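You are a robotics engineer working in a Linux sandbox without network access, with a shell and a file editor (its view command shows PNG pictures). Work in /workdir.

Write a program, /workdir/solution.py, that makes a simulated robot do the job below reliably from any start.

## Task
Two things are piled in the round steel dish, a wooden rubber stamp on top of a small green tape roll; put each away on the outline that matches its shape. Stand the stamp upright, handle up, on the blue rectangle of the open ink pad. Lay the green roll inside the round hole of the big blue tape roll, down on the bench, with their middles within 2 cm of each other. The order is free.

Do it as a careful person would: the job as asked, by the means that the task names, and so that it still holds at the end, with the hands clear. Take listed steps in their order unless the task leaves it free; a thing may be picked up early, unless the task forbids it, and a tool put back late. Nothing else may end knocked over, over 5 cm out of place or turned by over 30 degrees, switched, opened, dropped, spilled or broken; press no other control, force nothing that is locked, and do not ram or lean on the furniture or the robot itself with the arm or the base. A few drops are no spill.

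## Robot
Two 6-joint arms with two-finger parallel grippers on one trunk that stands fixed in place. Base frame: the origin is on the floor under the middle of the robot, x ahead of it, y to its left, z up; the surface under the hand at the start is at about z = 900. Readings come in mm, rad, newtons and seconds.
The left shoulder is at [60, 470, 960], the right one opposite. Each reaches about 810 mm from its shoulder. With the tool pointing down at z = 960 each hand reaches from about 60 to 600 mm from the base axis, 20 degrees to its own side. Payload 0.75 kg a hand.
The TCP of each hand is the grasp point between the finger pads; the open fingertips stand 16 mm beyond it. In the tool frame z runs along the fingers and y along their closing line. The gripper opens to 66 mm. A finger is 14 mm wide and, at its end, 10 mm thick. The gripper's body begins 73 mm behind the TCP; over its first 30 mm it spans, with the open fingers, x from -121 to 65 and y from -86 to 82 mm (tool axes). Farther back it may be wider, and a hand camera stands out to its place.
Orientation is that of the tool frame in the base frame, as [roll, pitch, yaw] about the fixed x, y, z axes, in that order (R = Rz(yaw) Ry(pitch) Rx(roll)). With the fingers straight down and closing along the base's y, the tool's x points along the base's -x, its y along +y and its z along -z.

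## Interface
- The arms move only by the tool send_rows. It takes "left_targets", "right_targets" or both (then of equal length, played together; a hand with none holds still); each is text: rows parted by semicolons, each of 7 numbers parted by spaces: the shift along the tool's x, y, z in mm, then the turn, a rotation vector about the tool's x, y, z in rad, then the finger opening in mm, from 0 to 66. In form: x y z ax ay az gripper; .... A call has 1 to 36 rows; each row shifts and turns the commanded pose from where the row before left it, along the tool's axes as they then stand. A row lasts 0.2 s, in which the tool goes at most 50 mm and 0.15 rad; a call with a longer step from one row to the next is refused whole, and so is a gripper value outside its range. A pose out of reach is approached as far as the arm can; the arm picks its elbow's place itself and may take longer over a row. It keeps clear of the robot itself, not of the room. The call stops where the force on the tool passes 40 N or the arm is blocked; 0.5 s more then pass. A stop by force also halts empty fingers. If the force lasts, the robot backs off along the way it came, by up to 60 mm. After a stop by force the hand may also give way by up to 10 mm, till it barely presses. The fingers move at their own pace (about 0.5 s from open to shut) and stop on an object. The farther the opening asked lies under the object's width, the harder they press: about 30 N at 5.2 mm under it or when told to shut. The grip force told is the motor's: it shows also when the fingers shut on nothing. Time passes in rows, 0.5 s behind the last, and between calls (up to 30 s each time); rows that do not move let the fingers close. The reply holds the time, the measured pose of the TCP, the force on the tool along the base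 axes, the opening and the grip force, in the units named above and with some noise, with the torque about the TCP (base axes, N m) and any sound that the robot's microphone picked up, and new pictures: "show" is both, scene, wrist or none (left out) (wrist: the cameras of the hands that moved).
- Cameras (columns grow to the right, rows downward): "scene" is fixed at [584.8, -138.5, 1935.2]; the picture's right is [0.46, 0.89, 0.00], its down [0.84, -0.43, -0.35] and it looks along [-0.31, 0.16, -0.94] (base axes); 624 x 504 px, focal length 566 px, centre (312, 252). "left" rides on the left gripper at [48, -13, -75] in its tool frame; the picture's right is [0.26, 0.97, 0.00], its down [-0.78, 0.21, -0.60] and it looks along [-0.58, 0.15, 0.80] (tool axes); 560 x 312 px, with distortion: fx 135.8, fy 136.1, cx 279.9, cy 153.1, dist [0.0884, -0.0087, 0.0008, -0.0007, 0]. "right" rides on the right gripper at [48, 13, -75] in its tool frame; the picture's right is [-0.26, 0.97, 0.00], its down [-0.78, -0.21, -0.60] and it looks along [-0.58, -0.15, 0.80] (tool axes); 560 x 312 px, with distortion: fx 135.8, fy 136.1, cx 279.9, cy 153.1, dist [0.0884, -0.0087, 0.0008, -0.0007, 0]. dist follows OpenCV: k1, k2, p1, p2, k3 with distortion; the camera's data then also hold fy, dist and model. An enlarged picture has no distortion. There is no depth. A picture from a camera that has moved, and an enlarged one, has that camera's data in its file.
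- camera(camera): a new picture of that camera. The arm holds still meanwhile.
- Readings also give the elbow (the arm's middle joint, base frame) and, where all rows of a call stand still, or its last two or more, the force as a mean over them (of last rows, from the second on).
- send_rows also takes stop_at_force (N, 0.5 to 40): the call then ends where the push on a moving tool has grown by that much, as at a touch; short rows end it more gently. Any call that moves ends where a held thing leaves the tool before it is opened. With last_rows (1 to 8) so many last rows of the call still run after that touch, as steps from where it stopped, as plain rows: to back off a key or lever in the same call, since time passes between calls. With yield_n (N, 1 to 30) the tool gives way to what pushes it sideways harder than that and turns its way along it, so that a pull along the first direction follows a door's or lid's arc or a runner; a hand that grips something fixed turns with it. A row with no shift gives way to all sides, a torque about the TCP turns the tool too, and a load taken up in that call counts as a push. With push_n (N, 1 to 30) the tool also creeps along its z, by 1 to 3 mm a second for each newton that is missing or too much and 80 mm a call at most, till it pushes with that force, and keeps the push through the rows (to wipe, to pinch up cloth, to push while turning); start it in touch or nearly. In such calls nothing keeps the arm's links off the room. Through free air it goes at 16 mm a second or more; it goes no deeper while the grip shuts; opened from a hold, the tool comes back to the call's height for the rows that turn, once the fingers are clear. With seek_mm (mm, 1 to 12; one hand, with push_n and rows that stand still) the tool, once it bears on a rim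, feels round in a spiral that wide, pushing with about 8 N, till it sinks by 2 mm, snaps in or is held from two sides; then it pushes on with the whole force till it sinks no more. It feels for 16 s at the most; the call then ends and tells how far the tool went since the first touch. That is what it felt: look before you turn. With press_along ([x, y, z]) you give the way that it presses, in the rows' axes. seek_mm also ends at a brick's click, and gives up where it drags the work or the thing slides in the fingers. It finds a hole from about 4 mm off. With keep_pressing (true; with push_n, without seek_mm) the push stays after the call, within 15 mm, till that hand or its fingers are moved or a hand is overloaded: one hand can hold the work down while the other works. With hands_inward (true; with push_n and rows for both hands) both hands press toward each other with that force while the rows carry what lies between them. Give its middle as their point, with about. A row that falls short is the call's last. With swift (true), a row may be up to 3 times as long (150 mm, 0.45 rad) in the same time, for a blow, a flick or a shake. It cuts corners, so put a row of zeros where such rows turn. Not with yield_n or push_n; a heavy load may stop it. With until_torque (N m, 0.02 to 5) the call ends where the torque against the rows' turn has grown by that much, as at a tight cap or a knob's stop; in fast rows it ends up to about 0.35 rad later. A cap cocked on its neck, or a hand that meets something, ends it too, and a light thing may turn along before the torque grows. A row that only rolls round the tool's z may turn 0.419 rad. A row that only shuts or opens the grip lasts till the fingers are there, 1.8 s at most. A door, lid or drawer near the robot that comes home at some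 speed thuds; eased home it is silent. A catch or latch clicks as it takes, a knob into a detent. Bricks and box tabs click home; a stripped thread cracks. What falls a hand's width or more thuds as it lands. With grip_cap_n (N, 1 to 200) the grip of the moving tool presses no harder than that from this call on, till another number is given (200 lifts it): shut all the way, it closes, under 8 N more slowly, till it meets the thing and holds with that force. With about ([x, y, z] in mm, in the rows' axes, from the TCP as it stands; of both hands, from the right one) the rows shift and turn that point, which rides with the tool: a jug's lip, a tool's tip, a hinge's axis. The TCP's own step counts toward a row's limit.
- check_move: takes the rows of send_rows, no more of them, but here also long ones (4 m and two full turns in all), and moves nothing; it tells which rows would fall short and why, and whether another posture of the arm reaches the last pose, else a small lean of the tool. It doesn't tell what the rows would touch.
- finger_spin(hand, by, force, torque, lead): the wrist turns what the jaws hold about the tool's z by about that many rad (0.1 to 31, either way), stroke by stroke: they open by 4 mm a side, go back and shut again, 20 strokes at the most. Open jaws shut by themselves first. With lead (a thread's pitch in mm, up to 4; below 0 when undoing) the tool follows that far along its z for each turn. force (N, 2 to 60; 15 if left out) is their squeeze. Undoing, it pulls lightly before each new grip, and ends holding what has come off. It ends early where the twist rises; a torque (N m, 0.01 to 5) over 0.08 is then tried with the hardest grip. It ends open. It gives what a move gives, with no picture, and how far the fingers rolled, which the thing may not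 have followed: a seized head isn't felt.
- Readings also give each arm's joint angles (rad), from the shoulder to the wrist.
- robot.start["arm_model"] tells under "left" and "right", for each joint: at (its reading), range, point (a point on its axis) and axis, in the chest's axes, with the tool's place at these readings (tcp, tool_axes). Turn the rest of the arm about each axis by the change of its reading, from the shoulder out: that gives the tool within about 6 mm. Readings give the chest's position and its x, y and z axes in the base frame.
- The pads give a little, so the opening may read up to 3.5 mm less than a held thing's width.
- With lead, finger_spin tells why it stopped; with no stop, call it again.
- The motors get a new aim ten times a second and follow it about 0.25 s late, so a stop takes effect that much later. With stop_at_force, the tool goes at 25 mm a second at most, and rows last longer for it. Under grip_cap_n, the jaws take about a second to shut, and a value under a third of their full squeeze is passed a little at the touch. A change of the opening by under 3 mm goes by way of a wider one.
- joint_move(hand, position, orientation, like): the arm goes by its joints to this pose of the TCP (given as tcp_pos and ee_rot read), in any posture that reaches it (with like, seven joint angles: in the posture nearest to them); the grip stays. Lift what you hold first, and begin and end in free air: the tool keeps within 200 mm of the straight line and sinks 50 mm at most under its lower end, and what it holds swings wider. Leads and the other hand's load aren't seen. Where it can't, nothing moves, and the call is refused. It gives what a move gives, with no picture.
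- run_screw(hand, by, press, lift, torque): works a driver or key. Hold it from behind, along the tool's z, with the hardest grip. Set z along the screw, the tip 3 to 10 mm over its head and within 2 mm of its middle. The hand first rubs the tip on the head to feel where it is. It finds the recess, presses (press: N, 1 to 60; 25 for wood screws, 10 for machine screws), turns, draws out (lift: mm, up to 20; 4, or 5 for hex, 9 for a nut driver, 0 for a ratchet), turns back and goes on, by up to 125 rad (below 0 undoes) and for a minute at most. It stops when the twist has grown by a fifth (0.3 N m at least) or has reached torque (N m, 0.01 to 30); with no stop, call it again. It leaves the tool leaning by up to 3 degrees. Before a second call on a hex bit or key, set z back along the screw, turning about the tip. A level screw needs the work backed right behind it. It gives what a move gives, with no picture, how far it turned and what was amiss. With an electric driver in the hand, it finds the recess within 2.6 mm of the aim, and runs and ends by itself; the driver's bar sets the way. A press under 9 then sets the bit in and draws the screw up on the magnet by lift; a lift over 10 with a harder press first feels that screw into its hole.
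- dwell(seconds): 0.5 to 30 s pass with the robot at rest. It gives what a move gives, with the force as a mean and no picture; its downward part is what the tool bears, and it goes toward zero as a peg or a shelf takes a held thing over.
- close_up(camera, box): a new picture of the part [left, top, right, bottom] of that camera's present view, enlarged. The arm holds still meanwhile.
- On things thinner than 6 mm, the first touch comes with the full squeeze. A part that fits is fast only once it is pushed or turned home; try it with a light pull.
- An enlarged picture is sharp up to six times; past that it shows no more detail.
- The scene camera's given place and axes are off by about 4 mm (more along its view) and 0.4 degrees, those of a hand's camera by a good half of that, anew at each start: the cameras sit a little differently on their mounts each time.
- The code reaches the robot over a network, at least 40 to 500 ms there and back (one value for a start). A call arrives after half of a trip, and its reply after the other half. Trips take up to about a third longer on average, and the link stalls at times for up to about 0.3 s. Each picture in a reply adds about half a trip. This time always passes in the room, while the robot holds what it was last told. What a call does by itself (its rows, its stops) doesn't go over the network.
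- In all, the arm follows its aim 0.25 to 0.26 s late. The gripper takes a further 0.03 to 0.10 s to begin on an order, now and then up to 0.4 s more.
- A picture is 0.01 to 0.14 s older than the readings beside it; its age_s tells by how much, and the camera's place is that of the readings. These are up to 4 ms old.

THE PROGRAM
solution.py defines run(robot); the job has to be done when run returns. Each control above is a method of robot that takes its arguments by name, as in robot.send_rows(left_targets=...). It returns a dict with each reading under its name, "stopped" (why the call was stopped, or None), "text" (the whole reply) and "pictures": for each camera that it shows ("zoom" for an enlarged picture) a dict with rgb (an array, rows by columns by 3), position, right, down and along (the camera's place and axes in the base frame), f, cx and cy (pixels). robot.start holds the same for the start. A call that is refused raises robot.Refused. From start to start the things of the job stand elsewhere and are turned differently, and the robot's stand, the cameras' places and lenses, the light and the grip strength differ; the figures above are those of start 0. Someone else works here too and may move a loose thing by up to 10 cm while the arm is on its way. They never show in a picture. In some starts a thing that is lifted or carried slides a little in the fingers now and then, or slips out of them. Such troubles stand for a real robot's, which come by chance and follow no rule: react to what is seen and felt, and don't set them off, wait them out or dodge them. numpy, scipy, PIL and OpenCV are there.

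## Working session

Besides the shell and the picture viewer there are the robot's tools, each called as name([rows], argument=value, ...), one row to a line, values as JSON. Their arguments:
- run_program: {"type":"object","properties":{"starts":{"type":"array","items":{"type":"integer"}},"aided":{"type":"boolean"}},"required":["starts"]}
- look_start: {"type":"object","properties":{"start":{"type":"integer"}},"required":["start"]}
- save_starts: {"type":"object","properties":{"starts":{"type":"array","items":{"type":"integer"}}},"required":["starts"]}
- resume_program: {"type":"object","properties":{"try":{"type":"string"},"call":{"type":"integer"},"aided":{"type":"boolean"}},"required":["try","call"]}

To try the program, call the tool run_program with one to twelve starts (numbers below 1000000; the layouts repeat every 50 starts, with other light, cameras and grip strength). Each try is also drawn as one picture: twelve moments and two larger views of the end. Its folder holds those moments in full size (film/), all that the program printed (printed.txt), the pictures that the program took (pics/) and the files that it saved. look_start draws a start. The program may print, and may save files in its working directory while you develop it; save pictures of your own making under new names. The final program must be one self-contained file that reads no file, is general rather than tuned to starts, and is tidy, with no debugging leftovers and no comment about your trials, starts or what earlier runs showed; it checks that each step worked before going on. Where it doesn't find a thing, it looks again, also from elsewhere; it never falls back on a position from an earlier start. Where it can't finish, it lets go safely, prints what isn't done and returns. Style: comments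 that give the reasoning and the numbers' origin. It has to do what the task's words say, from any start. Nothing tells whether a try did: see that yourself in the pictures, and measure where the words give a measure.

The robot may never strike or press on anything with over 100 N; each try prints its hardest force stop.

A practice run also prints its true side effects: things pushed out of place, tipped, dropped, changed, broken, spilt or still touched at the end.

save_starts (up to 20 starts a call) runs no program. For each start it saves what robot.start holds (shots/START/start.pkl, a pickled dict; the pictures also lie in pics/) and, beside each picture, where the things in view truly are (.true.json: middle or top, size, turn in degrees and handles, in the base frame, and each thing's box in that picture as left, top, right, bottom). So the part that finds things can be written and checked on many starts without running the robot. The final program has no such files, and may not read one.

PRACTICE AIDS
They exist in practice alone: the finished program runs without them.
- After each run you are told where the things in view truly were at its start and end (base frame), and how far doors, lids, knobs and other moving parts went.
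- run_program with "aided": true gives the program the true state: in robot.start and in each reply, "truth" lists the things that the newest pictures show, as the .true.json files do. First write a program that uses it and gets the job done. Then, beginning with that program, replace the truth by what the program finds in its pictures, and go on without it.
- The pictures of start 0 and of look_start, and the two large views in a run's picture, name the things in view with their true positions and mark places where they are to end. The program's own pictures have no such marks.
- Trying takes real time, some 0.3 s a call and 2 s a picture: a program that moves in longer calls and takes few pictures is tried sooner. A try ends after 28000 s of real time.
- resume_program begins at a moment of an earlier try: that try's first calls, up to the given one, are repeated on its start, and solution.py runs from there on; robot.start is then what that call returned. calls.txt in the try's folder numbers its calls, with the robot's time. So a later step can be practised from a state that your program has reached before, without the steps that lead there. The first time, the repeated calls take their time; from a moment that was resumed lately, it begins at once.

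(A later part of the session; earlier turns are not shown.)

View /workdir/dev/m1.png

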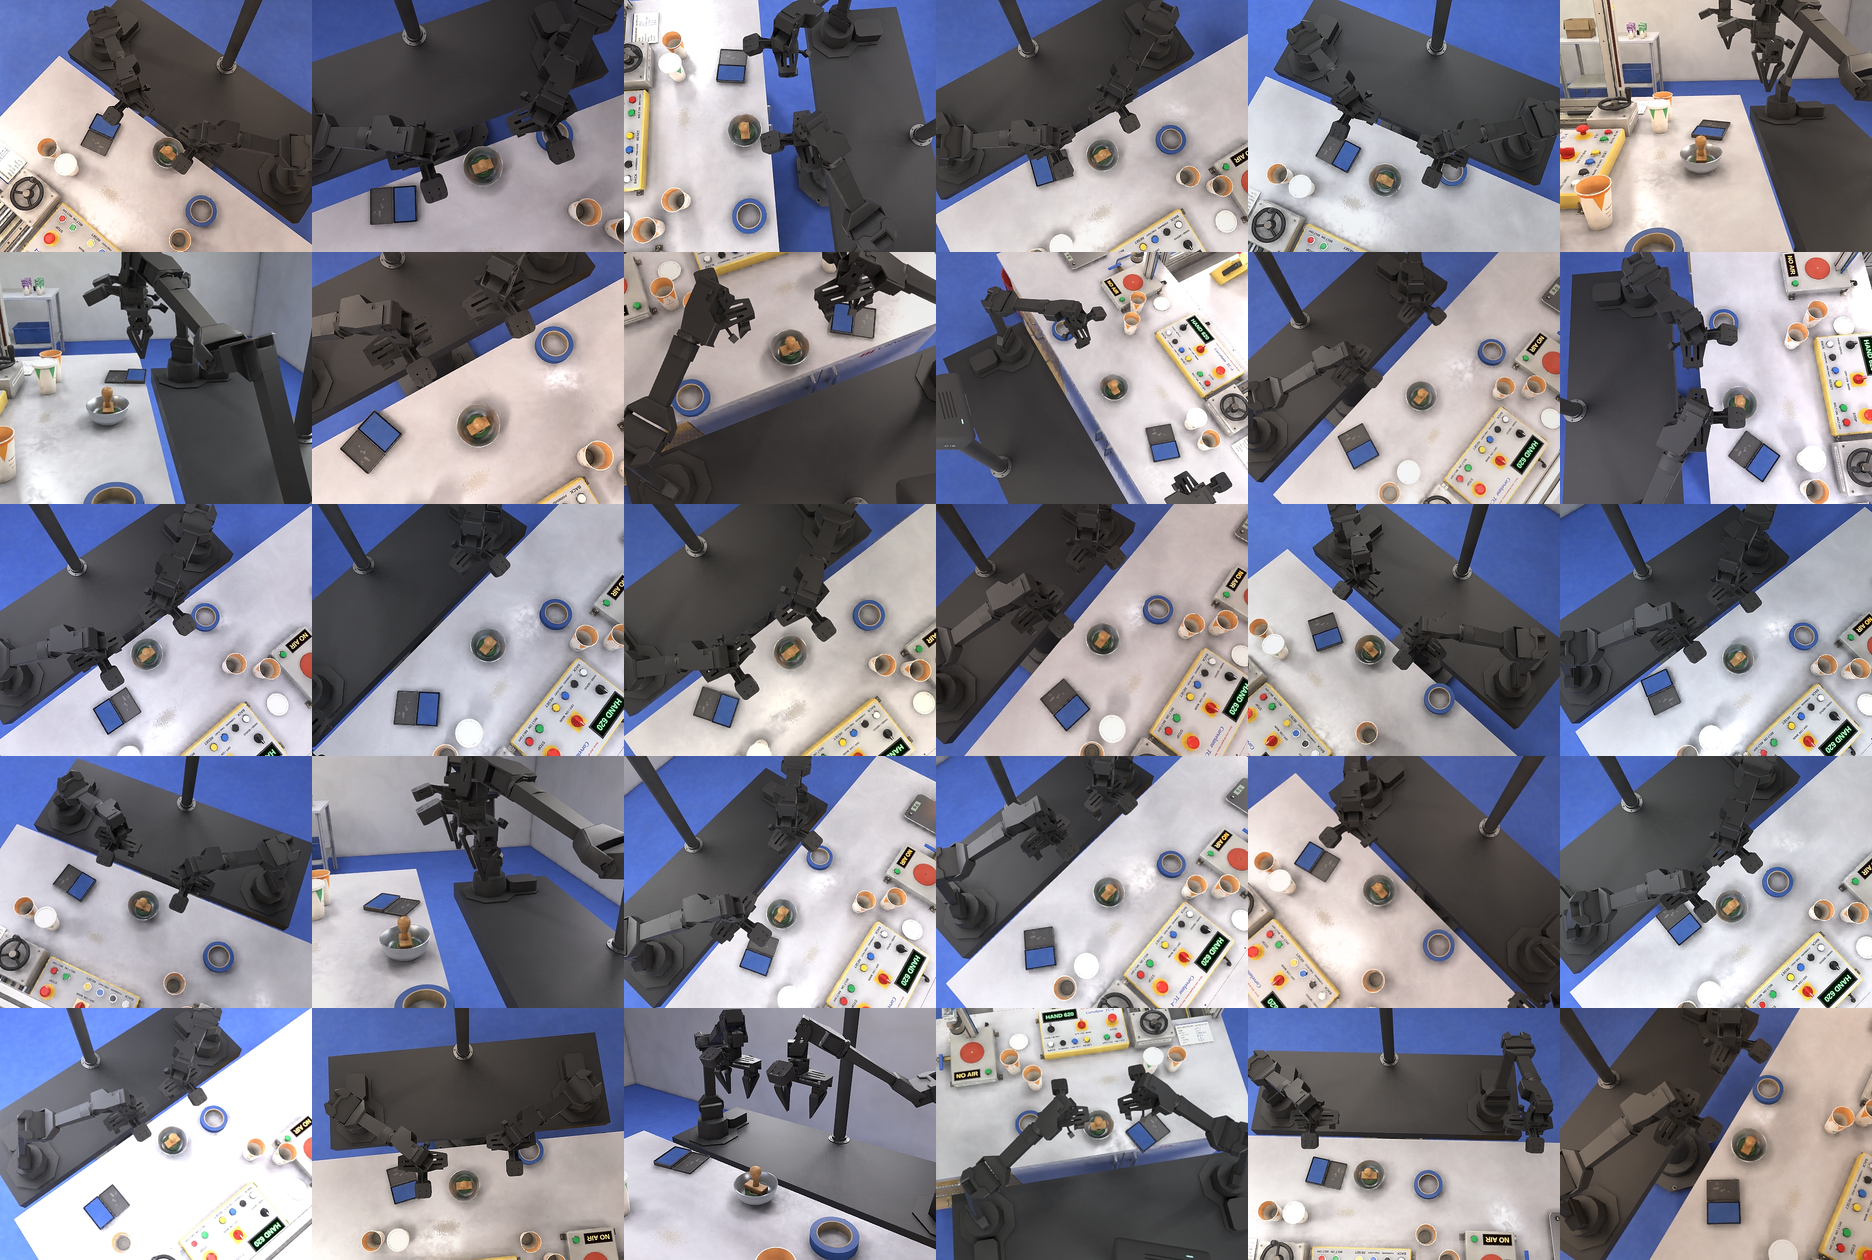

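```bash
cd /workdir; cat > solution.py <<'E'
import numpy as np, pickle
def run(robot):
    out=[]
    print([a for a in dir(robot) if not a.startswith('_')])
    for box in ([310,345,445,468],[425,320,535,400],[150,80,310,210],[120,380,280,504]):
        r=robot.close_up(camera='scene',box=box)
        print(r['text']); p=r['pictures']['zoom']; print({k:(v.shape if k=='rgb' else v) for k,v in p.items()}); out.append(r)
    r=robot.send_rows(right_targets='0 0 0 0 0 0 0;0 0 0 0 0 0 0;0 0 0 0 0 0 0;0 0 0 0 0 0 0',show='wrist'); out.append(r)
    print(r['text']); print(r.keys())
    r=robot.close_up(camera='scene',box=[150,80,310,210]); out.append(r)
    r=robot.close_up(camera='right',box=[180,20,380,180]); out.append(r)
    print(r['text']); p=r['pictures']['zoom']; print({k:(v.shape if k=='rgb' else v) for k,v in p.items()})
    print(r.get('truth'))
    pickle.dump(out,open('log.pkl','wb'))
E
```

```text
(no output)
```

run_program(starts=[6], aided=true)

```text
start 6: the program ran to its end; ended at 3 s after 7 calls; force stops 0; side effects: none; picture: runs/004_start6/film.png
truly, at the start (base frame, mm): rubber stamp middle [421.0, 0.0, 965.0], turned -90.0 degrees; ink pad top [324.0, -178.0, 914.0], turned -95.0 degrees; insulating tape middle [421.0, 0.0, 916.0], turned -90.0 degrees; white front bench middle [590.0, 185.0, 885.0], turned -90.0 degrees; masking tape middle [344.0, 218.0, 912.0], turned -90.0 degrees; ink pad middle [360.0, -181.0, 908.0], turned -95.0 degrees; steel sample dish middle [421.0, 0.0, 925.0], turned -90.0 degrees; cup lid middle [560.0, -255.0, 1004.0], turned -85.0 degrees; plastic cup middle [560.0, -255.0, 953.0], turned -85.0 degrees; plastic cup middle [646.0, 220.0, 953.0], turned -105.0 degrees; plastic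 cup middle [555.0, -350.0, 953.0], turned -65.0 degrees; green test key middle [630.0, 400.0, 947.0], slid to -0.0 (shut 0.0, open 3.0)
truly, at the end (base frame, mm): rubber stamp middle [421.0, 0.0, 965.0], turned -90.0 degrees; ink pad top [324.0, -178.0, 914.0], turned -95.0 degrees; insulating tape middle [421.0, 0.0, 916.0], turned -90.0 degrees; white front bench middle [590.0, 185.0, 885.0], turned -90.0 degrees; masking tape middle [344.0, 218.0, 912.0], turned -90.0 degrees; ink pad middle [360.0, -181.0, 908.0], turned -95.0 degrees; steel sample dish middle [421.0, 0.0, 925.0], turned -90.0 degrees; cup lid middle [560.0, -255.0, 1004.0], turned -85.0 degrees; plastic cup middle [560.0, -255.0, 953.0], turned -85.0 degrees; plastic cup middle [646.0, 220.0, 953.0], turned -105.0 degrees; green test key middle [630.0, 400.0, 947.0], slid to -0.0 (shut 0.0, open 3.0)
truly, parts that move: green test key slides from 0 (shut) to 3 (open) mm: -0 at the start, -0 to -0 on the way, -0 at the end
a turn about the tool's z of: [1.92, -4.014]
chest position: [0.1, -0.0, 960.0]
chest axes: [[1.0, 0.0, 0.0], [0.0, 1.0, 0.0], [0.0, 0.0, 1.0]]
dict_keys(['stopped', 'text', 'clock', 'left_tcp_pos', 'left_ee_rot', 'left_ft_force', 'left_mean force', 'left_torque', 'left_width', 'left_gripper_force', 'left_joint angles', 'left_elbow', 'right_tcp_pos', 'right_ee_rot', 'right_ft_force', 'right_mean force', 'right_torque', 'right_width', 'right_gripper_force', 'right_joint angles', 'right_elbow', "right joints allow a turn about the tool's z of", 'chest position', 'chest axes', 'truth', 'pictures'])
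2.06 times; it has an f, cx and cy of its own
{'position': array([ 231. ,  -70.7, 1228.5]), 'right': array([ 0.2558,  0.9667, -0.0111]), 'down': array([ 0.7783, -0.1992,  0.5955]), 'along': array([ 0.5733, -0.161 , -0.8033]), 'f': 279.8, 'cx': 279.5, 'cy': 256.6, 'age_s': 0.019, 'rgb': (312, 560, 3)}
[{'name': 'rubber stamp', 'centre': [421.0, 0.0, 965.0], 'size': [62.0, 32.0, 78.0], 'yaw': -90.0, 'tilt': 0, 'foot_top_z': [926.0, 1004.0], 'handles': [[421.0, 0.0, 987.0]]}, {'name': 'ink pad', 'top': [324.0, -178.0, 914.0], 'size': [96.0, 58.0], 'yaw': -95.0}, {'name': 'insulating tape', 'centre': [421.0, 0.0, 916.0], 'size': [62.0, 62.0, 19.0], 'yaw': -90.0, 'tilt': 0, 'foot_top_z': [907.0, 926.0]}, {'name': 'white front bench', 'centre': [590.0, 185.0, 885.0], 'size': [1630.0, 720.0, 30.0], 'yaw': -90.0, 'tilt': 0, 'foot_top_z': [870.0, 900.0]}, {'name': 'masking tape', 'centre': [344.0, 218.0, 912.0], 'size': [112.0, 112.0, 25.0], 'yaw': -90.0, 'tilt': 0, 'foot_top_z': [900.0, 925.0]}, {'name': 'ink pad', 'centre': [360.0, -181.0, 908.0], 'size': [110.0, 144.0, 16.0], 'yaw': -95.0, 'tilt': 0, 'foot_top_z': [900.0, 916.0]}, {'name': 'steel sample dish', 'centre': [421.0, 0.0, 925.0], 'size': [120.0, 117.0, 51.0], 'yaw': -90.0, 'tilt': 0, 'foot_top_z': [900.0, 951.0]}, {'name': 'cup lid', 'centre': [560.0, -255.0, 1004.0], 'size': [81.0, 81.0, 9.0], 'yaw': -85.0, 'tilt': 0, 'foot_top_z': [999.0, 1008.0]}, {'name': 'plastic cup', 'centre': [560.0, -255.0, 953.0], 'size': [71.0, 71.0, 105.0], 'yaw': -85.0, 'tilt': 0, 'foot_top_z': [900.0, 1005.0]}, {'name': 'plastic cup', 'centre': [646.0, 220.0, 953.0], 'size': [71.0, 71.0, 105.0], 'yaw': -105.0, 'tilt': 0, 'foot_top_z': [900.0, 1005.0]}, {'name': 'green test key', 'centre': [630.0, 400.0, 947.0], 'handles': [[630.0, 400.0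, 951.0]], 'moves': 'slides', 'axis': [0.0, 0.0, -1.0], 'now': -0.0, 'shut_open': [0.0, 3.0]}]
```

```bash
cd /workdir/runs/004_start6; ls . pics film; head -c 2500 printed.txt; cat calls.txt; python3 -c "
from PIL import Image
import glob
fs=sorted(glob.glob('pics/*.png'))
print(fs,[Image.open(f).size for f in fs])
"
```

```text
.:
calls.txt
film
film.png
log.pkl
pics
printed.txt
solution.py

film:
00_0s.png
01_0s.png
02_0s.png
03_0s.png
04_0s.png
05_0s.png
06_3s.png
07_3s.png
08_3s.png
09_3s.png
10_3s.png
11_3s.png

pics:
000_left.json
000_left.png
000_right.json
000_right.png
000_scene.json
000_scene.png
001_zoom.json
001_zoom.png
002_zoom.json
002_zoom.png
003_zoom.json
003_zoom.png
004_zoom.json
004_zoom.png
005_right.json
005_right.png
006_zoom.json
006_zoom.png
007_zoom.json
007_zoom.png
['Refused', 'start']
4.10 times; it has an f, cx and cy of its own
{'position': array([ 891.9, -345.5, 1362.6]), 'right': array([0.4895, 0.872 , 0.    ]), 'down': array([ 0.3475, -0.1951, -0.9172]), 'along': array([-0.7998,  0.449 , -0.3985]), 'f': 2686.6, 'cx': 43.6, 'cy': -381.1, 'age_s': 0.124, 'rgb': (504, 624, 3)}
5.67 times; it has an f, cx and cy of its own
{'position': array([ 891.9, -345.5, 1362.6]), 'right': array([0.4895, 0.872 , 0.    ]), 'down': array([ 0.3475, -0.1951, -0.9172]), 'along': array([-0.7998,  0.449 , -0.3985]), 'f': 3719.4, 'cx': -641.0, 'cy': -360.7, 'age_s': 0.099, 'rgb': (504, 624, 3)}
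3.88 times; it has an f, cx and cy of its own
{'position': array([ 891.9, -345.5, 1362.6]), 'right': array([0.4895, 0.872 , 0.    ]), 'down': array([ 0.3475, -0.1951, -0.9172]), 'along': array([-0.7998,  0.449 , -0.3985]), 'f': 2542.0, 'cx': 629.9, 'cy': 666.8, 'age_s': 0.073, 'rgb': (504, 624, 3)}
3.90 times; it has an f, cx and cy of its own
{'position': array([ 891.9, -345.5, 1362.6]), 'right': array([0.4895, 0.872 , 0.    ]), 'down': array([ 0.3475, -0.1951, -0.9172]), 'along': array([-0.7998,  0.449 , -0.3985]), 'f': 2557.1, 'cx': 748.8, 'cy': -478.8, 'age_s': 0.104, 'rgb': (504, 624, 3)}
clock: 2.8
left_tcp_pos: [308.7, 174.4, 1153.7]
left_ee_rot: [3.133, -0.005, 3.14]
left_ft_force: [0.5, -1.3, 0.2]
left_mean force: [0.02, -0.55, 0.04]
left_torque: [0.02, -0.1, 0.06]
left_width: 65.9
left_gripper_force: 0.0
left_joint angles: [0.873, 0.166, 0.0, 1.04, -0.002, 1.946, 0.869]
left_elbow: [131.4, 386.1, 1245.9]
right_tcp_pos: [278.4, -84.7, 1153.1]
right_ee_rot: [-3.131, -0.003, -3.14]
right_ft_force: [8.7, 12.9, 13.3]
right_mean force: [-0.06, -0.23, 0.52]
right_torque: [-0.31, 0.17, 0.0]
right_width: 0.3
right_gripper_force: 18.4
right_joint angles: [1.056, 0.452, 0.0, 0.599, -0.002, 2.101, 1.054]
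right_elbow: [150.9, -308.6, 1204.0]
right joints allow a turn about the tool's z of: [1.92, -4.014]
chest position: [0.1, -0.0, 960.0]
chest axes: [[1.0, 0.0, 0.0], [0.0, 1.0, 0.0], [0.0, 0.0, 1.0]]
dict_keys(['stopped', 'text', 'clock', 'left_tcp_pos', 'left_ee_rot', 'left_ft_force', 'left_mean force', 'left_torque', 'left_width', 'left_gripper_force', 'left_joint angles', 'left_elbow', 'right_tcp_pos', 'right_ee_rot', 'right_ft_force', 'right_mean force', 'right_torque', 'right_width', 'right_gripper_force', 'right_joint angles', 'right_elbow', "right joints allow a turn about the tool's z of", 'chest position', 'chest axes', 'truth', 'pictures1 0.1 s close_up
2 0.3 s close_up
3 0.6 s close_up
4 0.8 s close_up
5 2.8 s send_rows
6 3.0 s close_up
7 3.2 s close_up
['pics/000_left.png', 'pics/000_right.png', 'pics/000_scene.png', 'pics/001_zoom.png', 'pics/002_zoom.png', 'pics/003_zoom.png', 'pics/004_zoom.png', 'pics/005_right.png', 'pics/006_zoom.png', 'pics/007_zoom.png'] [(560, 312), (560, 312), (624, 504), (624, 504), (624, 504), (624, 504), (624, 504), (560, 312), (624, 504), (560, 312)]
```

```bash
cd /workdir; cat > dev/mont.py <<'E'
import sys
from PIL import Image, ImageDraw
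import os
def mont(fs,out,cols=3,scale=1.0):
    ims=[Image.open(f).convert('RGB') for f in fs]
    w=int(max(i.width for i in ims)*scale);h=int(max(i.height for i in ims)*scale)
    rows=(len(ims)+cols-1)//cols
    m=Image.new('RGB',(w*cols,h*rows))
    for k,(i,f) in enumerate(zip(ims,fs)):
        i=i.resize((int(i.width*scale),int(i.height*scale)),Image.LANCZOS)
        ImageDraw.Draw(i).text((3,3),'/'.join(f.split('/')[-3::2]),fill=(255,0,0))
        m.paste(i,((k%cols)*w,(k//cols)*h))
    m.save(out)
if __name__=='__main__':
    mont(sys.argv[3:],'/workdir/dev/m.png',int(sys.argv[1]),float(sys.argv[2]))
E
python3 dev/mont.py 3 1 runs/004_start6/pics/00{1,2,3,6}_zoom.png runs/004_start6/pics/005_right.png runs/004_start6/pics/007_zoom.png
```

```text
(no output)
```

View /workdir/dev/m.png

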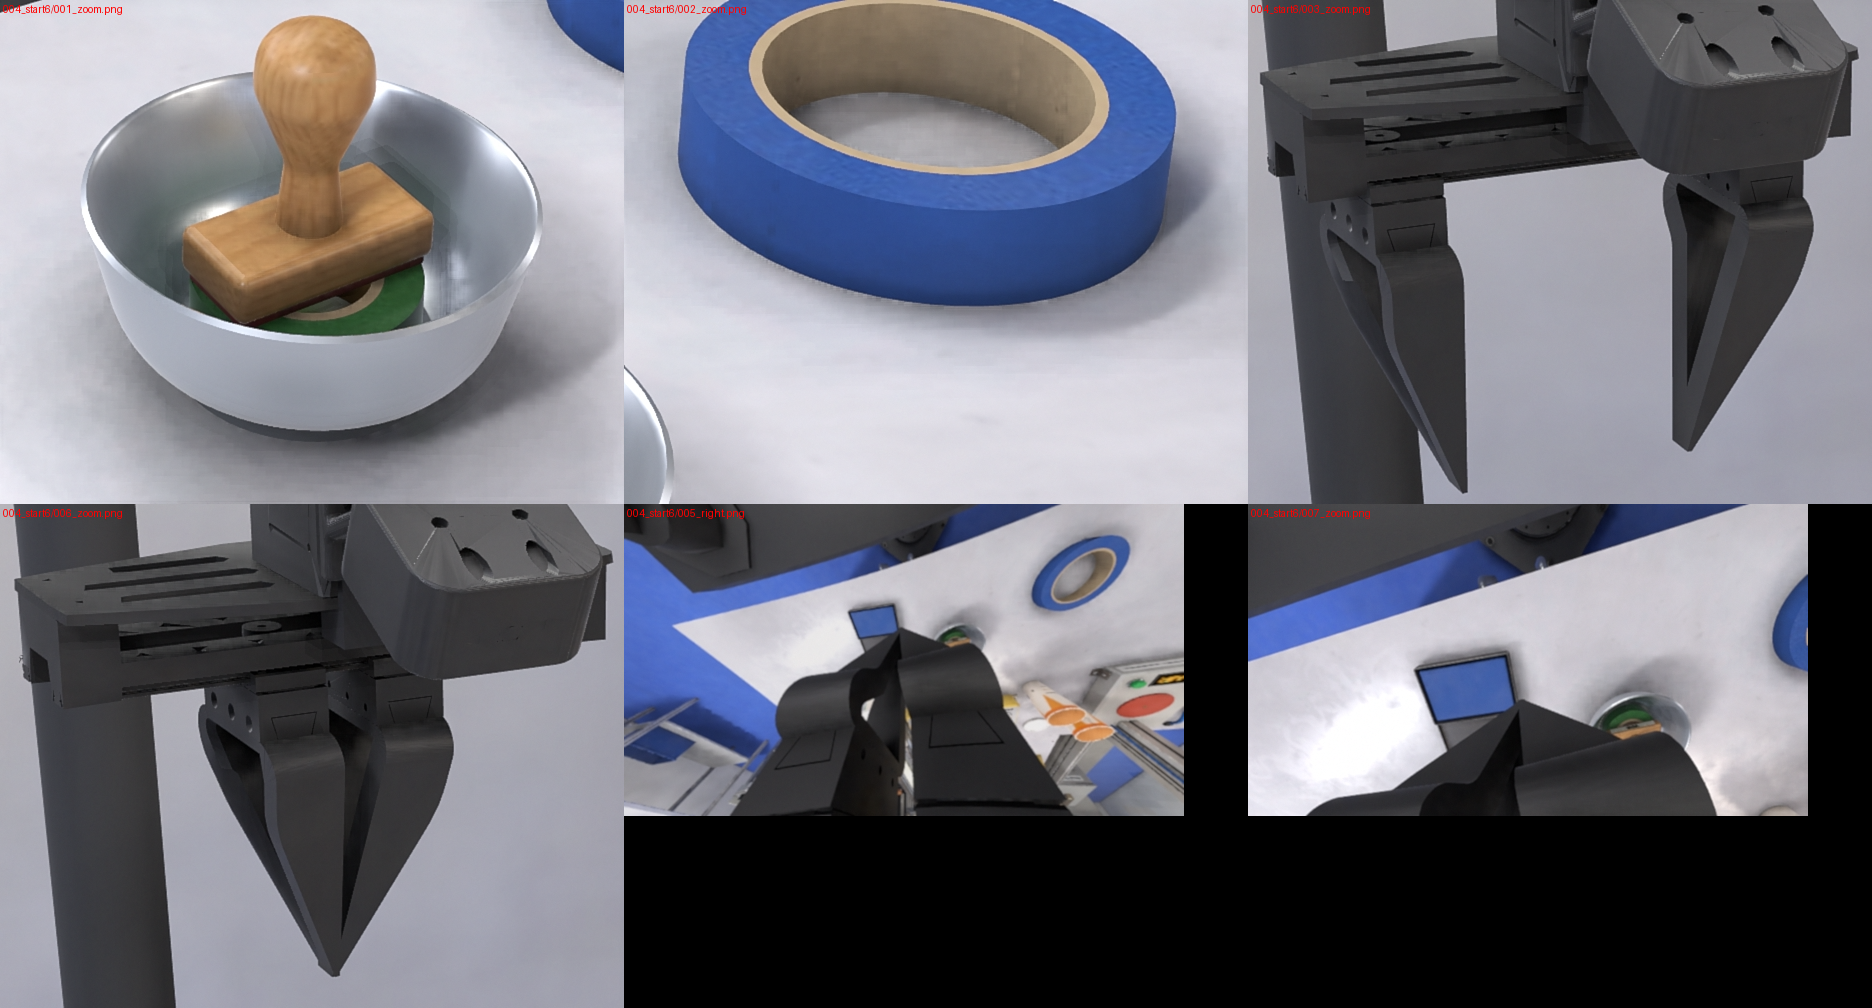

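```bash
cd /workdir; cat > dev/exp_lib.py <<'E'
import numpy as np, pickle
from scipy.spatial.transform import Rotation as Rot
np.set_printoptions(precision=1,suppress=True,linewidth=200)
LOG=[]
def down(yaw):
    return Rot.from_euler('z',yaw).as_matrix()@np.diag([-1.,1,-1])
class Arm:
    def __init__(s,robot,h):
        s.r=robot;s.h=h;s.take(robot.start);s.cp=s.p.copy();s.cR=s.R.copy();s.g=66
    def take(s,r):
        s.last=r;s.p=np.array(r[s.h+'_tcp_pos']);s.R=Rot.from_euler('xyz',r[s.h+'_ee_rot']).as_matrix()
    def go(s,p,R=None,g=None,step=30,tag='',hold=0,**k):
        p=np.array(p,float);R=s.cR if R is None else R
        if g is not None:s.g=g
        rv=Rot.from_matrix(s.cR.T@R).as_rotvec()
        n=int(max(1,np.ceil(np.linalg.norm(p-s.cp)/step),np.ceil(np.linalg.norm(rv)/.14)))
        rows=[];Rc=s.cR
        for i in range(n):
            rows.append([*(Rc.T@(p-s.cp)/n),*(rv/n),s.g]);Rc=Rc@Rot.from_rotvec(rv/n).as_matrix()
        rows+=[[0]*6+[s.g]]*hold
        r=s.r.send_rows(**{s.h+'_targets':';'.join(' '.join(f'{v:.4f}' for v in w) for w in rows)},**k)
        s.cp=p;s.cR=R;s.take(r)
        print(tag,s.h,'t',r['clock'],'cmd',p,'err',s.p-p,'rot',np.degrees(Rot.from_matrix(s.R@R.T).as_rotvec()),'F',r[s.h+'_ft_force'],'w',r[s.h+'_width'],r[s.h+'_gripper_force'],r['stopped'] or '')
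        LOG.append((tag,r));return r
    def settle(s,p,R,n=3,tag=''):
        p=np.array(p,float)
        for i in range(n):
            s.go(s.cp+p-s.p,R@s.R.T@s.cR,tag=tag+' settle')
            print('    off',s.p-p)
def thing(r,n,k='centre'):
    return [t for t in r['truth'] if t['name']==n and k in t][0]
def show(robot,tag,*names):
    r=robot.camera(camera='scene');LOG.append((tag,r))
    for n in names:
        try:t=thing(r,n);print('   TRUE',tag,n,t['centre'],t['yaw'],t['tilt'])
        except Exception as e: print('   TRUE',tag,n,'not seen')
def zoom(robot,cam,box,tag):
    r=robot.close_up(camera=cam,box=box);LOG.append((tag,r))
def box_at(robot,p,size):
    c=robot.start['pictures']['scene'];d=np.array(p)-c['position'];z=d@c['along']
    u=c['cx']+c['f']*(d@c['right'])/z;v=c['cy']+c['f']*(d@c['down'])/z;h=c['f']*size/z
    return [int(max(0,u-h*1.24)),int(max(0,v-h)),int(min(624,u+h*1.24)),int(min(504,v+h))]
E
cat dev/exp_lib.py > solution.py; cat >> solution.py <<'E'
def run(robot):
    try: main(robot)
    finally: pickle.dump(LOG,open('log.pkl','wb'))
def main(robot):
    R=Arm(robot,'right');L=Arm(robot,'left')
    st=np.array(thing(robot.start,'rubber stamp')['centre']);pad=thing(robot.start,'ink pad','top');bl=np.array(thing(robot.start,'masking tape')['centre'])
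    print(robot.check_move(right_targets='0 0 400 0 0 0 66;-900 0 0 0 0 0 66')['text'])
    L.go([280,350,1160],down(0),tag='park')
    Y=down(np.pi/2)
    R.go([st[0],st[1],1120],Y,tag='above',show='wrist')
    R.go(R.cp,tag='again')
    R.settle([st[0],st[1],1120],Y)
    R.go(R.cp+[0,0,-80],tag='hover',show='wrist')
    R.settle([st[0],st[1],1040],Y,2)
    zoom(robot,'right',[150,0,410,200],'hoverzoom')
    zoom(robot,'scene',box_at(robot,[st[0],st[1],990],90),'side')
    R.go(R.cp+[0,0,-88],tag='down',show='wrist',g=56,step=15)
    R.settle([st[0],st[1],952],Y,1)
    zoom(robot,'scene',box_at(robot,[st[0],st[1],960],70),'side')
    R.go(R.cp,g=0,tag='grip',show='wrist')
    show(robot,'grip','rubber stamp')
    R.go(R.cp+[0,0,70],tag='lift',show='wrist')
    show(robot,'lift','rubber stamp')
    zoom(robot,'scene',box_at(robot,R.p,70),'side')
    y=(np.radians(pad['yaw'])+np.pi/2)%np.pi-np.pi/2
    Y2=down(y)
    R.go([*pad['top'][:2],R.cp[2]],Y2,tag='carry',show='wrist')
    R.settle([*pad['top'][:2],980],Y2,2)
    show(robot,'overpad','rubber stamp')
    R.go(R.cp+[0,0,-60],tag='set',stop_at_force=6,step=5,show='wrist')
    print(R.last['text'])
    show(robot,'set','rubber stamp')
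    R.cp=R.p.copy()
    R.go(R.cp,g=56,tag='open')
    R.go(R.cp+[0,0,150],tag='up',show='wrist')
    show(robot,'end','rubber stamp')
    R.go([280,-350,1160],down(0),tag='park')
    Y=down(-np.pi/4)
    L.go([st[0],st[1],1060],Y,tag='above',show='wrist')
    L.go([st[0],st[1],990],Y,tag='above',show='wrist')
    L.settle([st[0],st[1],970],Y,2)
    L.go(L.cp,g=10,tag='shut',show='wrist')
    zoom(robot,'left',[150,0,410,200],'hoverzoom')
    zoom(robot,'scene',box_at(robot,[st[0],st[1],950],70),'side')
    L.go(L.cp+[0,0,-42],tag='in',step=10,show='wrist')
    zoom(robot,'scene',box_at(robot,[st[0],st[1],950],70),'side')
    L.go(L.cp,g=50,tag='spread',show='wrist')
    L.go(L.cp+[0,0,80],tag='lift',step=20,show='wrist')
    show(robot,'lift','insulating tape','steel sample dish')
    zoom(robot,'scene',box_at(robot,L.p,70),'side')
    L.go([*bl[:2],L.cp[2]],tag='carry',show='wrist')
    L.settle([*bl[:2],965],Y,2)
    show(robot,'over','insulating tape')
    L.go(L.cp+[0,0,-60],tag='set',stop_at_force=6,step=5,show='wrist')
    L.cp=L.p.copy()
    L.go(L.cp,g=5,tag='open')
    L.go(L.cp+[0,0,150],tag='up',show='wrist')
    show(robot,'end','insulating tape','masking tape')
E
```

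```text
(no output)
```

run_program(starts=[6], aided=true)

```text
start 6: the program crashed; ended at 19 s after 21 calls; force stops 0; side effects: none; picture: runs/005_start6/film.png
truly, at the start (base frame, mm): rubber stamp middle [421.0, 0.0, 965.0], turned -90.0 degrees; ink pad top [324.0, -178.0, 914.0], turned -95.0 degrees; insulating tape middle [421.0, 0.0, 916.0], turned -90.0 degrees; white front bench middle [590.0, 185.0, 885.0], turned -90.0 degrees; masking tape middle [344.0, 218.0, 912.0], turned -90.0 degrees; ink pad middle [360.0, -181.0, 908.0], turned -95.0 degrees; steel sample dish middle [421.0, 0.0, 925.0], turned -90.0 degrees; cup lid middle [560.0, -255.0, 1004.0], turned -85.0 degrees; plastic cup middle [560.0, -255.0, 953.0], turned -85.0 degrees; plastic cup middle [646.0, 220.0, 953.0], turned -105.0 degrees; plastic cup middle [555.0, -350.0, 953.0], turned -65.0 degrees; green test key middle [630.0, 400.0, 947.0], slid to -0.0 (shut 0.0, open 3.0)
truly, at the end (base frame, mm): rubber stamp middle [421.0, 0.0, 965.0], turned -90.0 degrees; ink pad top [324.0, -178.0, 914.0], turned -95.0 degrees; insulating tape middle [421.0, 0.0, 916.0], turned -90.0 degrees; white front bench middle [590.0, 185.0, 885.0], turned -90.0 degrees; cup lid middle [560.0, -255.0, 1004.0], turned -85.0 degrees; steel sample dish middle [421.0, 0.0, 925.0], turned -90.0 degrees; red belt off key middle [712.0, -150.0, 952.0], slid to -0.0 (shut 0.0, open 3.0); ink pad middle [360.0, -181.0, 908.0], turned -95.0 degrees; green belt on key middle [712.0, -100.0, 952.0], slid to -0.0 (shut 0.0, open 3.0); blue find part key middle [712.0, 35.0, 952.0], slid to -0.0 (shut 0.0, open 3.0); red emergency stop button middle [785.0, -135.0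, 968.0], slid to 0.0 (shut 0.0, open 6.0); masking tape middle [344.0, 218.0, 912.0], turned -90.0 degrees; black forward key middle [712.0, 85.0, 952.0], slid to -0.0 (shut 0.0, open 3.0); red main switch middle [785.0, -5.0, 957.0], turned to 0.0 degrees (shut -90.0, open 0.0); white back key middle [712.0, 135.0, 952.0], slid to -0.0 (shut 0.0, open 3.0); black mode switch middle [785.0, 125.0, 957.0], turned to 0.0 degrees (shut 0.0, open 60.0)
truly, parts that move: green test key slides from 0 (shut) to 3 (open) mm: -0 at the start, -0 to -0 on the way, -0 at the end; feed handwheel turns from 0 (shut) to 360 (open) degrees: -0 at the start, -0 to -0 on the way, -0 at the end; red belt off key slides from 0 (shut) to 3 (open) mm: -0 at the start, -0 to -0 on the way, -0 at the end; green belt on key slides from 0 (shut) to 3 (open) mm: -0 at the start, -0 to -0 on the way, -0 at the end; yellow reset key slides from 0 (shut) to 3 (open) mm: -0 at the start, -0 to -0 on the way, -0 at the end; blue find part key slides from 0 (shut) to 3 (open) mm: -0 at the start, -0 to -0 on the way, -0 at the end; red emergency stop button slides from 0 (shut) to 6 (open) mm: 0 at the start, 0 to 0 on the way, 0 at the end; black forward key slides from 0 (shut) to 3 (open) mm: -0 at the start, -0 to -0 on the way, -0 at the end
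4.0, -11.5] w 66.0 0.0 
 settle right t 6.6 cmd [ 546.    75.1 1088.9] err [-144.5 -252.2   19.6] rot [ -1.9   0.2 -77.8] F [20.8, 17.3, 12.9] w 66.0 0.0 
    off [ -19.5 -177.1  -11.5]
 settle right t 7.8 cmd [ 565.5  252.2 1100.4] err [-119.1 -427.6   22.7] rot [  0.    1.5 -77.6] F [-8.9, -5.9, -5.2] w 66.0 0.0 
    off [  25.4 -175.4    3.1]
 settle right t 8.6 cmd [ 540.1  427.6 1097.3] err [ -92.8 -603.    25.2] rot [  0.    1.2 -77.4] F [-8.4, -4.7, -2.2] w 66.0 0.0 
    off [  26.3 -175.4    2.5]
hover right t 10.1 cmd [ 540.1  427.6 1017.3] err [ -89.8 -600.7   11.3] rot [ -2.    1.8 -77.4] F [22.7, 17.7, 7.4] w 66.0 0.1 
 settle right t 11.3 cmd [ 510.8  600.7 1028.7] err [ -18.4 -756.2   18. ] rot [  0.2   2.7 -77.2] F [-11.7, -7.8, -3.3] w 66.0 0.0 
    off [  71.4 -155.5    6.7]
 settle right t 12.2 cmd [ 439.4  756.2 1022. ] err [  54.1 -911.4   24.1] rot [  0.1   2.4 -77. ] F [-7.3, -4.7, -1.4] w 66.0 0.0 
    off [  72.5 -155.2    6.1]
down right t 14.6 cmd [439.4 756.2 934. ] err [  52.3 -912.8    3.8] rot [ -2.1   2.7 -77.1] F [26.1, 18.6, 3.3] w 56.2 0.1 
 settle right t 15.7 cmd [368.7 912.8 948.2] err [  155.4 -1045.2    10.9] rot [ -0.4   3.6 -77. ] F [-7.2, -5.5, 0.8] w 56.2 0.1 
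    off [ 103.1 -132.4    7.1]
grip right t 17.2 cmd [368.7 912.8 948.2] err [  155.5 -1044.7     3.7] rot [ -1.1   3.7 -77. ] F [5.1, 4.3, 1.7] w 0.4 17.3 
   TRUE grip rubber stamp [421.0, 0.0, 965.0] -90.0 0
lift right t 18.4 cmd [ 368.7  912.8 1018.2] err [  154.3 -1045.5   -63.4] rot [ -1.1   3.7 -77. ] F [-4.8, -4.1, -2.4] w 0.4 17.8 
   TRUE lift rubber stamp [421.0, 0.0, 965.0] -90.0 0
Traceback (most recent call last):
  File "solution.py", line 44, in run
    try: main(robot)
         ~~~~^^^^^^^
  File "solution.py", line 69, in main
    R.go([*pad['top'][:2],R.cp[2]],Y2,tag='carry',show='wrist')
    ~~~~^^^^^^^^^^^^^^^^^^^^^^^^^^^^^^^^^^^^^^^^^^^^^^^^^^^^^^^
  File "solution.py", line 21, in go
    r=s.r.send_rows(**{s.h+'_targets':';'.join(' '.join(f'{v:.4f}' for v in w) for w in rows)},**k)
Refused: the rows must be a list of 1 to 36 entries
```

```bash
cd /workdir/runs/005_start6; head -n 12 printed.txt | cut -c1-400; python3 -c "
import pickle
L=pickle.load(open('log.pkl','rb'))
print(L[1][1]['text'])
"
```

```text
right hand would fall short: row 2 (row 2: joint 2 at its end (1 is at the shoulder); short by 658.0 mm and 0.0 rad; no clear posture reaches the last pose from here)
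park left t 2.0 cmd [ 280.  350. 1160.] err [ 4.  -1.3 -1.6] rot [-0.1  0.3  0.2] F [9.4, -6.1, 8.2] w 65.9 0.0 
above right t 3.1 cmd [ 421.    0. 1120.] err [-125.8  -75.4   31.7] rot [  0.   -0.2 -77.5] F [-11.0, -17.7, -13.5] w 66.0 0.0 
again right t 4.0 cmd [ 421.    0. 1120.] err [-125.   -75.1   31.1] rot [ -0.2  -0.1 -77.4] F [-9.0, -14.0, -11.5] w 66.0 0.0 
 settle right t 6.6 cmd [ 546.    75.1 1088.9] err [-144.5 -252.2   19.6] rot [ -1.9   0.2 -77.8] F [20.8, 17.3, 12.9] w 66.0 0.0 
    off [ -19.5 -177.1  -11.5]
 settle right t 7.8 cmd [ 565.5  252.2 1100.4] err [-119.1 -427.6   22.7] rot [  0.    1.5 -77.6] F [-8.9, -5.9, -5.2] w 66.0 0.0 
    off [  25.4 -175.4    3.1]
 settle right t 8.6 cmd [ 540.1  427.6 1097.3] err [ -92.8 -603.    25.2] rot [  0.    1.2 -77.4] F [-8.4, -4.7, -2.2] w 66.0 0.0 
    off [  26.3 -175.4    2.5]
hover right t 10.1 cmd [ 540.1  427.6 1017.3] err [ -89.8 -600.7   11.3] rot [ -2.    1.8 -77.4] F [22.7, 17.7, 7.4] w 66.0 0.1 
 settle right t 11.3 cmd [ 510.8  600.7 1028.7] err [ -18.4 -756.2   18. ] rot [  0.2   2.7 -77.2] F [-11.7, -7.8, -3.3] w 66.0 0.0 
clock: 3.1
left_tcp_pos: [283.6, 349.7, 1158.1]
left_ee_rot: [-3.14, -0.007, -3.136]
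left_ft_force: [9.5, -5.7, 8.4]
left_torque: [-0.03, -0.23, 0.09]
left_width: 65.9
left_gripper_force: 0.1
left_joint angles: [0.489, -0.295, 0.0, 1.55, 0.007, 1.894, 0.494]
left_elbow: [32.6, 485.9, 1266.3]
right_tcp_pos: [295.2, -75.4, 1151.7]
right_ee_rot: [-3.14, 0.002, -2.923]
right_ft_force: [-11.0, -17.7, -13.5]
right_torque: [0.27, -0.18, -0.02]
right_width: 66.0
right_gripper_force: 0.0
right_joint angles: [1.033, 0.588, 0.0, 0.358, -0.002, 2.196, 0.815]
right_elbow: [173.4, -286.0, 1175.7]
right hand out of reach, approached as far as the arm can: row 2 (row 2: joint 5 at its end (1 is at the shoulder); short by 5.0 mm and 0.035 rad)
right joints allow a turn about the tool's z of: [2.094, -3.84]
chest position: [0.1, -0.0, 960.0]
chest axes: [[1.0, 0.0, 0.0], [0.0, 1.0, 0.0], [0.0, 0.0, 1.0]]
```

View /workdir/runs/005_start6/film.png

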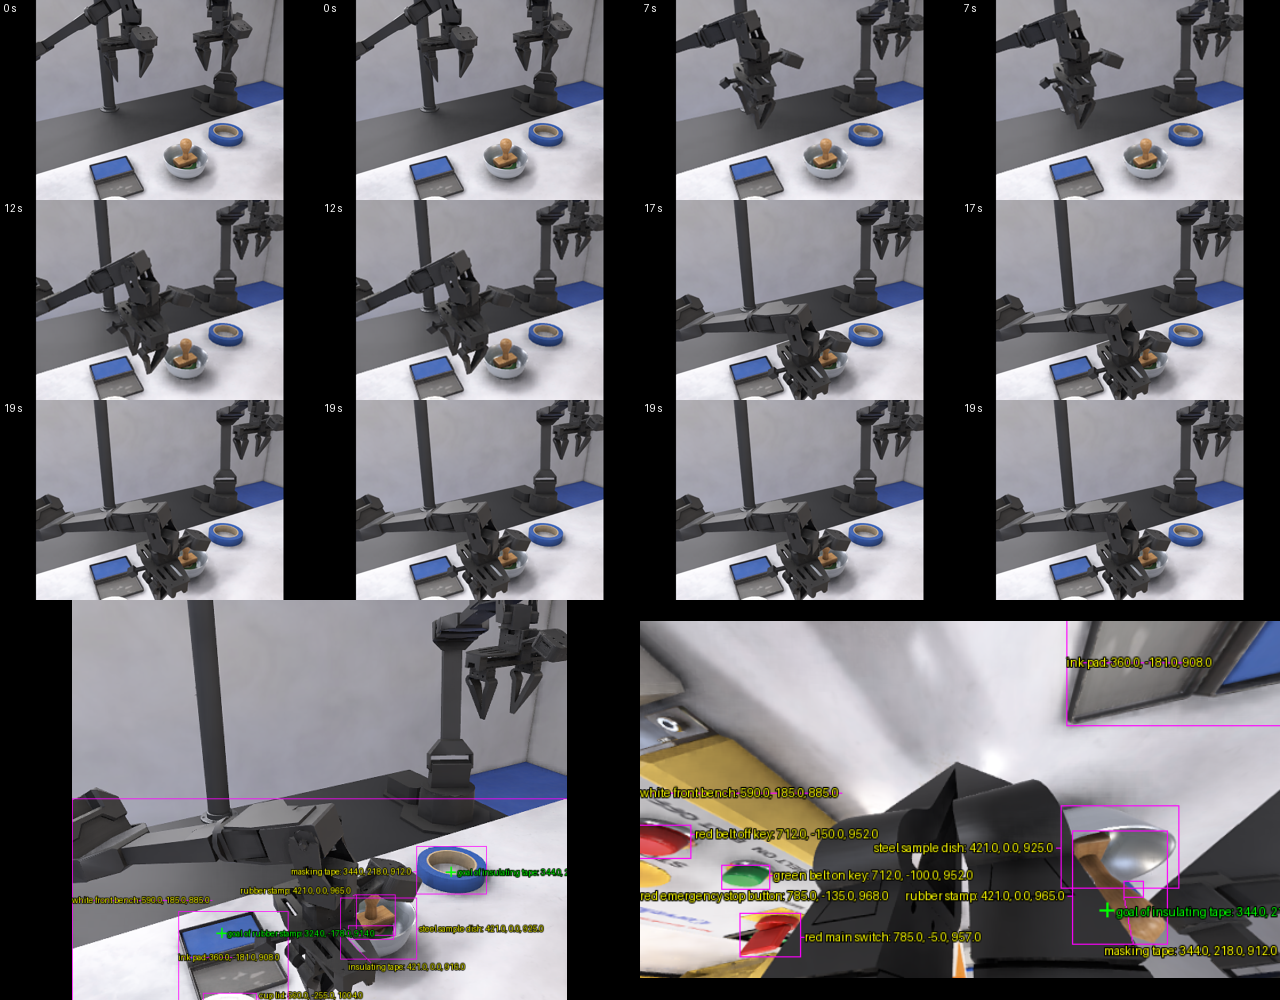

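```bash
cd /workdir; cat > dev/kin.py <<'E'
import numpy as np, pickle
from scipy.spatial.transform import Rotation as Rot
np.set_printoptions(precision=3,suppress=True,linewidth=200)
def fk(m,q):
    R=np.eye(3);t=np.zeros(3);ax=[];pt=[]
    for a,p,d in zip(np.array(m['axis']),np.array(m['point']),np.array(q)-m['at']):
        if not a.any(): continue
        a=a/np.linalg.norm(a)
        ax.append(R@a);pt.append(R@p+t)
        Q=Rot.from_rotvec(a*d).as_matrix();t=t+R@(p-Q@p);R=R@Q
    return R@m['tcp']+t,R@np.array(m['tool_axes']).T,np.array(ax),np.array(pt)
if __name__=='__main__':
    for s in (6,0,1,7,20):
        d=pickle.load(open(f'shots/{s}/start.pkl','rb'))
        for h in('left','right'):
            m=d['arm_model'][h]
            p,R,ax,pt=fk(m,[0]*7)
            print(h,p,R.ravel(),'\n',np.c_[ax,pt] if s==6 else pt[2:,[0,2]].ravel())
    d=pickle.load(open(f'shots/6/start.pkl','rb'))
    for tag,r in pickle.load(open('runs/005_start6/log.pkl','rb')):
        if 'right_tcp_pos' not in r: continue
        p,R,_,_=fk(d['arm_model']['right'],r['right_joint angles'])
        print(tag,r['right_joint angles'],p+[0,0,960]-r['right_tcp_pos'],Rot.from_matrix(R@Rot.from_euler('xyz',r['right_ee_rot']).as_matrix().T).as_rotvec())
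E
python3 dev/kin.py
```

```text
left [119.46  470.029 799.816] [ 1.     0.001 -0.001 -0.001  1.    -0.     0.001  0.     1.   ] 
 [[  0.      0.     -1.     60.    470.    -48.   ]
 [  0.      1.      0.     60.    470.      0.   ]
 [  0.      1.     -0.    119.545 469.945 299.966]
 [ -0.     -0.     -1.    119.519 470.048 499.965]
 [  0.      1.      0.    119.522 469.997 600.006]
 [  0.      0.     -1.    119.508 469.97  704.811]]
right [ 119.419 -469.97   799.809] [ 1.    -0.001 -0.001  0.001  1.    -0.     0.001  0.     1.   ] 
 [[   0.       0.       1.      60.    -470.     -48.1  ]
 [  -0.       1.       0.      60.    -470.       0.   ]
 [  -0.       1.      -0.     119.53  -469.949  299.996]
 [   0.      -0.       1.     119.468 -470.021  500.001]
 [   0.       1.       0.     119.489 -469.988  599.995]
 [   0.      -0.       1.     119.5   -470.033  704.803]]
left [119.502 469.913 799.706] [ 1.     0.001 -0.001 -0.001  1.    -0.     0.001  0.     1.   ] 
 [119.558 300.042 119.551 499.978 119.566 599.993 119.576 704.7  ]
right [ 119.371 -470.03   799.852] [ 1.    -0.001 -0.001  0.001  1.     0.     0.001 -0.     1.   ] 
 [119.493 300.005 119.514 500.039 119.46  600.039 119.455 704.846]
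left [119.481 469.975 799.687] [ 1.     0.001 -0.001 -0.001  1.    -0.     0.001  0.     1.   ] 
 [119.535 300.014 119.539 500.004 119.535 599.978 119.529 704.683]
right [ 119.345 -470.001  799.65 ] [ 1.    -0.001 -0.001  0.001  1.    -0.     0.001  0.     1.   ] 
 [119.537 299.973 119.489 499.955 119.465 599.947 119.425 704.649]
left [119.497 469.995 799.802] [ 1.     0.001 -0.001 -0.001  1.     0.     0.001 -0.     1.   ] 
 [119.592 300.02  119.571 499.971 119.576 599.994 119.543 704.798]
right [ 119.595 -469.937  799.669] [ 1.    -0.001 -0.001  0.001  1.    -0.     0.001  0.     1.   ] 
 [119.576 300.048 119.642 499.954 119.641 599.961 119.664 704.666]
left [119.465 470.011 799.707] [ 1.     0.001 -0.001 -0.001  1.    -0.     0.001  0.     1.   ] 
 [119.575 300.017 119.524 500.009 119.547 599.994 119.536 704.801]
right [ 119.481 -469.995  799.821] [ 1.    -0.001 -0.001  0.001  1.    -0.     0.001  0.     1.   ] 
 [119.572 300.002 119.615 499.948 119.569 600.006 119.591 704.814]
park [1.056, 0.454, 0.0, 0.597, -0.002, 2.107, 1.054] [ 0.098  0.105 -0.544] [-0.002  0.001 -0.001]
above [1.033, 0.588, 0.0, 0.358, -0.002, 2.196, 0.815] [ 0.368 -0.371  0.589] [ 0.     0.    -0.003]
again [1.033, 0.602, 0.0, 0.337, -0.002, 2.208, 0.81] [-0.037 -0.001 -0.154] [-0.001 -0.001  0.001]
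 settle [0.709, 0.396, 0.0, 0.855, 0.0, 1.918, -0.855] [-0.04   0.095 -0.072] [-0.  0. -0.]
 settle [0.651, 0.703, 0.0, 0.257, 0.0, 2.178, -0.923] [ 0.    -0.152 -0.442] [-0.     0.001 -0.001]
 settle [0.651, 0.709, 0.0, 0.246, 0.0, 2.182, -0.925] [-0.523  0.135 -0.055] [ 0.001 -0.     0.001]
hover [0.649, 0.51, 0.0, 0.944, 0.002, 1.717, -0.925] [ 0.168 -0.096 -0.569] [ 0.001  0.    -0.001]
 settle [0.63, 0.845, 0.0, 0.271, -0.005, 2.021, -0.946] [-0.195 -0.396 -0.101] [-0.     0.001 -0.002]
 settle [0.63, 0.862, 0.0, 0.239, -0.005, 2.033, -0.948] [-0.343  0.005  0.022] [-0. -0.  0.]
down [0.632, 0.702, 0.0, 0.913, -0.009, 1.555, -0.942] [-0.474  0.193 -0.121] [-0.     0.     0.001]
 settle [0.634, 1.018, 0.0, 0.244, -0.012, 1.873, -0.944] [-0.605  0.437 -0.831] [-0.002  0.003  0.001]
grip [0.634, 1.025, 0.0, 0.255, -0.012, 1.864, -0.942] [-0.267  0.251 -0.802] [ 0.001  0.001 -0.001]
lift [0.634, 1.023, 0.0, 0.248, -0.012, 1.874, -0.942] [-0.035  0.348 -0.544] [ 0.     0.002 -0.001]
```

```bash
cd /workdir; cat > dev/k2.py <<'E'
import numpy as np
from scipy.spatial.transform import Rotation as Rot
def Rz(a): return Rot.from_euler('z',a).as_matrix()
def Ry(a): return Rot.from_euler('y',a).as_matrix()
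SH={'left':np.array([60,470,960.]),'right':np.array([60,-470,960.])}
SG={'left':np.array([-1,1,1,-1,1,-1.]),'right':np.ones(6)}
LU=np.hypot(59.5,300);AU=np.arctan2(59.5,300);LF=300;LH=199.8
def q6(r,h): return np.delete(np.array(r[h+'_joint angles']),2)*SG[h]
def fk(h,q):
    R1=Rz(q[0]);R2=R1@Ry(q[1]);e=SH[h]+R2@[59.5,0,300];R3=R2@Ry(q[2]);w=e+R3[:,2]*LF
    R4=R3@Rz(q[3]);R5=R4@Ry(q[4]);R=R5@Rz(q[5]);p=w+R[:,2]*LH
    ax=np.array([[0,0,1],R1[:,1],R1[:,1],R3[:,2],R4[:,1],R[:,2]]);pt=np.array([SH[h],SH[h],e,w,w,w])
    return p,R,np.vstack([np.cross(ax,p-pt).T/1000,ax.T])
def ik(h,p,R):
    w=p-R[:,2]*LH-SH[h];a=np.arctan2(w[1],w[0]);r=np.hypot(w[0],w[1]);d=np.linalg.norm(w)
    c=(d*d-LU**2-LF**2)/(2*LU*LF)
    if abs(c)>1:return None
    b=np.arccos(c);q3=b+AU;q2=np.arctan2(r,w[2])-np.arctan2(LF*np.sin(b),LU+LF*np.cos(b))-AU
    M=(Rz(a)@Ry(q2+q3)).T@R
    return np.array([a,q2,q3,np.arctan2(M[1,2],M[0,2]),np.arccos(M[2,2]),np.arctan2(M[2,1],-M[2,0])])
E
(cat dev/k2.py dev/exp_lib.py; cat <<'E'
def run(robot):
    try: main(robot)
    finally: pickle.dump(LOG,open('log.pkl','wb'));pickle.dump(D,open('d.pkl','wb'))
D=[]
def main(robot):
    R=Arm(robot,'right');L=Arm(robot,'left')
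    rng=np.random.default_rng(0)
    L.go([280,400,1160],down(0))
    for A,O in((R,L),(L,R)):
        s=1 if A is R else -1
        D.append((A.h,A.cp,A.cR,A.last))
        for c in ([350,-250*s,1060],[330,-50*s,1070],[420,0,1060],[300,-400*s,1000]):
            az=np.arctan2(c[1]+470*s,c[0]-60);lean=.55 if c[0]>400 else .2
            B=Rz(az)@Ry(-lean)@down(0)
            if ik(A.h,np.array(c),B) is None: continue
            A.go(c,B);D.append((A.h,A.cp,A.cR,A.last))
            A.go(c,B,hold=2);D.append((A.h,A.cp,A.cR,A.last))
            for i in range(14):
                k=[3,8,20][i%3]
                p=c+rng.uniform(-1,1,3)*k;Q=Rot.from_rotvec(rng.uniform(-1,1,3)*k*.003).as_matrix()@B
                q=ik(A.h,p,Q)
                if q is None or q[2]<.45 or q[4]>2.1: continue
                A.go(p,Q,hold=2*(i%2));D.append((A.h,A.cp,A.cR,A.last))
            A.go(c,B,show='wrist');D.append((A.h,A.cp,A.cR,A.last))
        A.go([280,-400*s,1160],down(0))
E
) > solution.py
```

```text
(no output)
```

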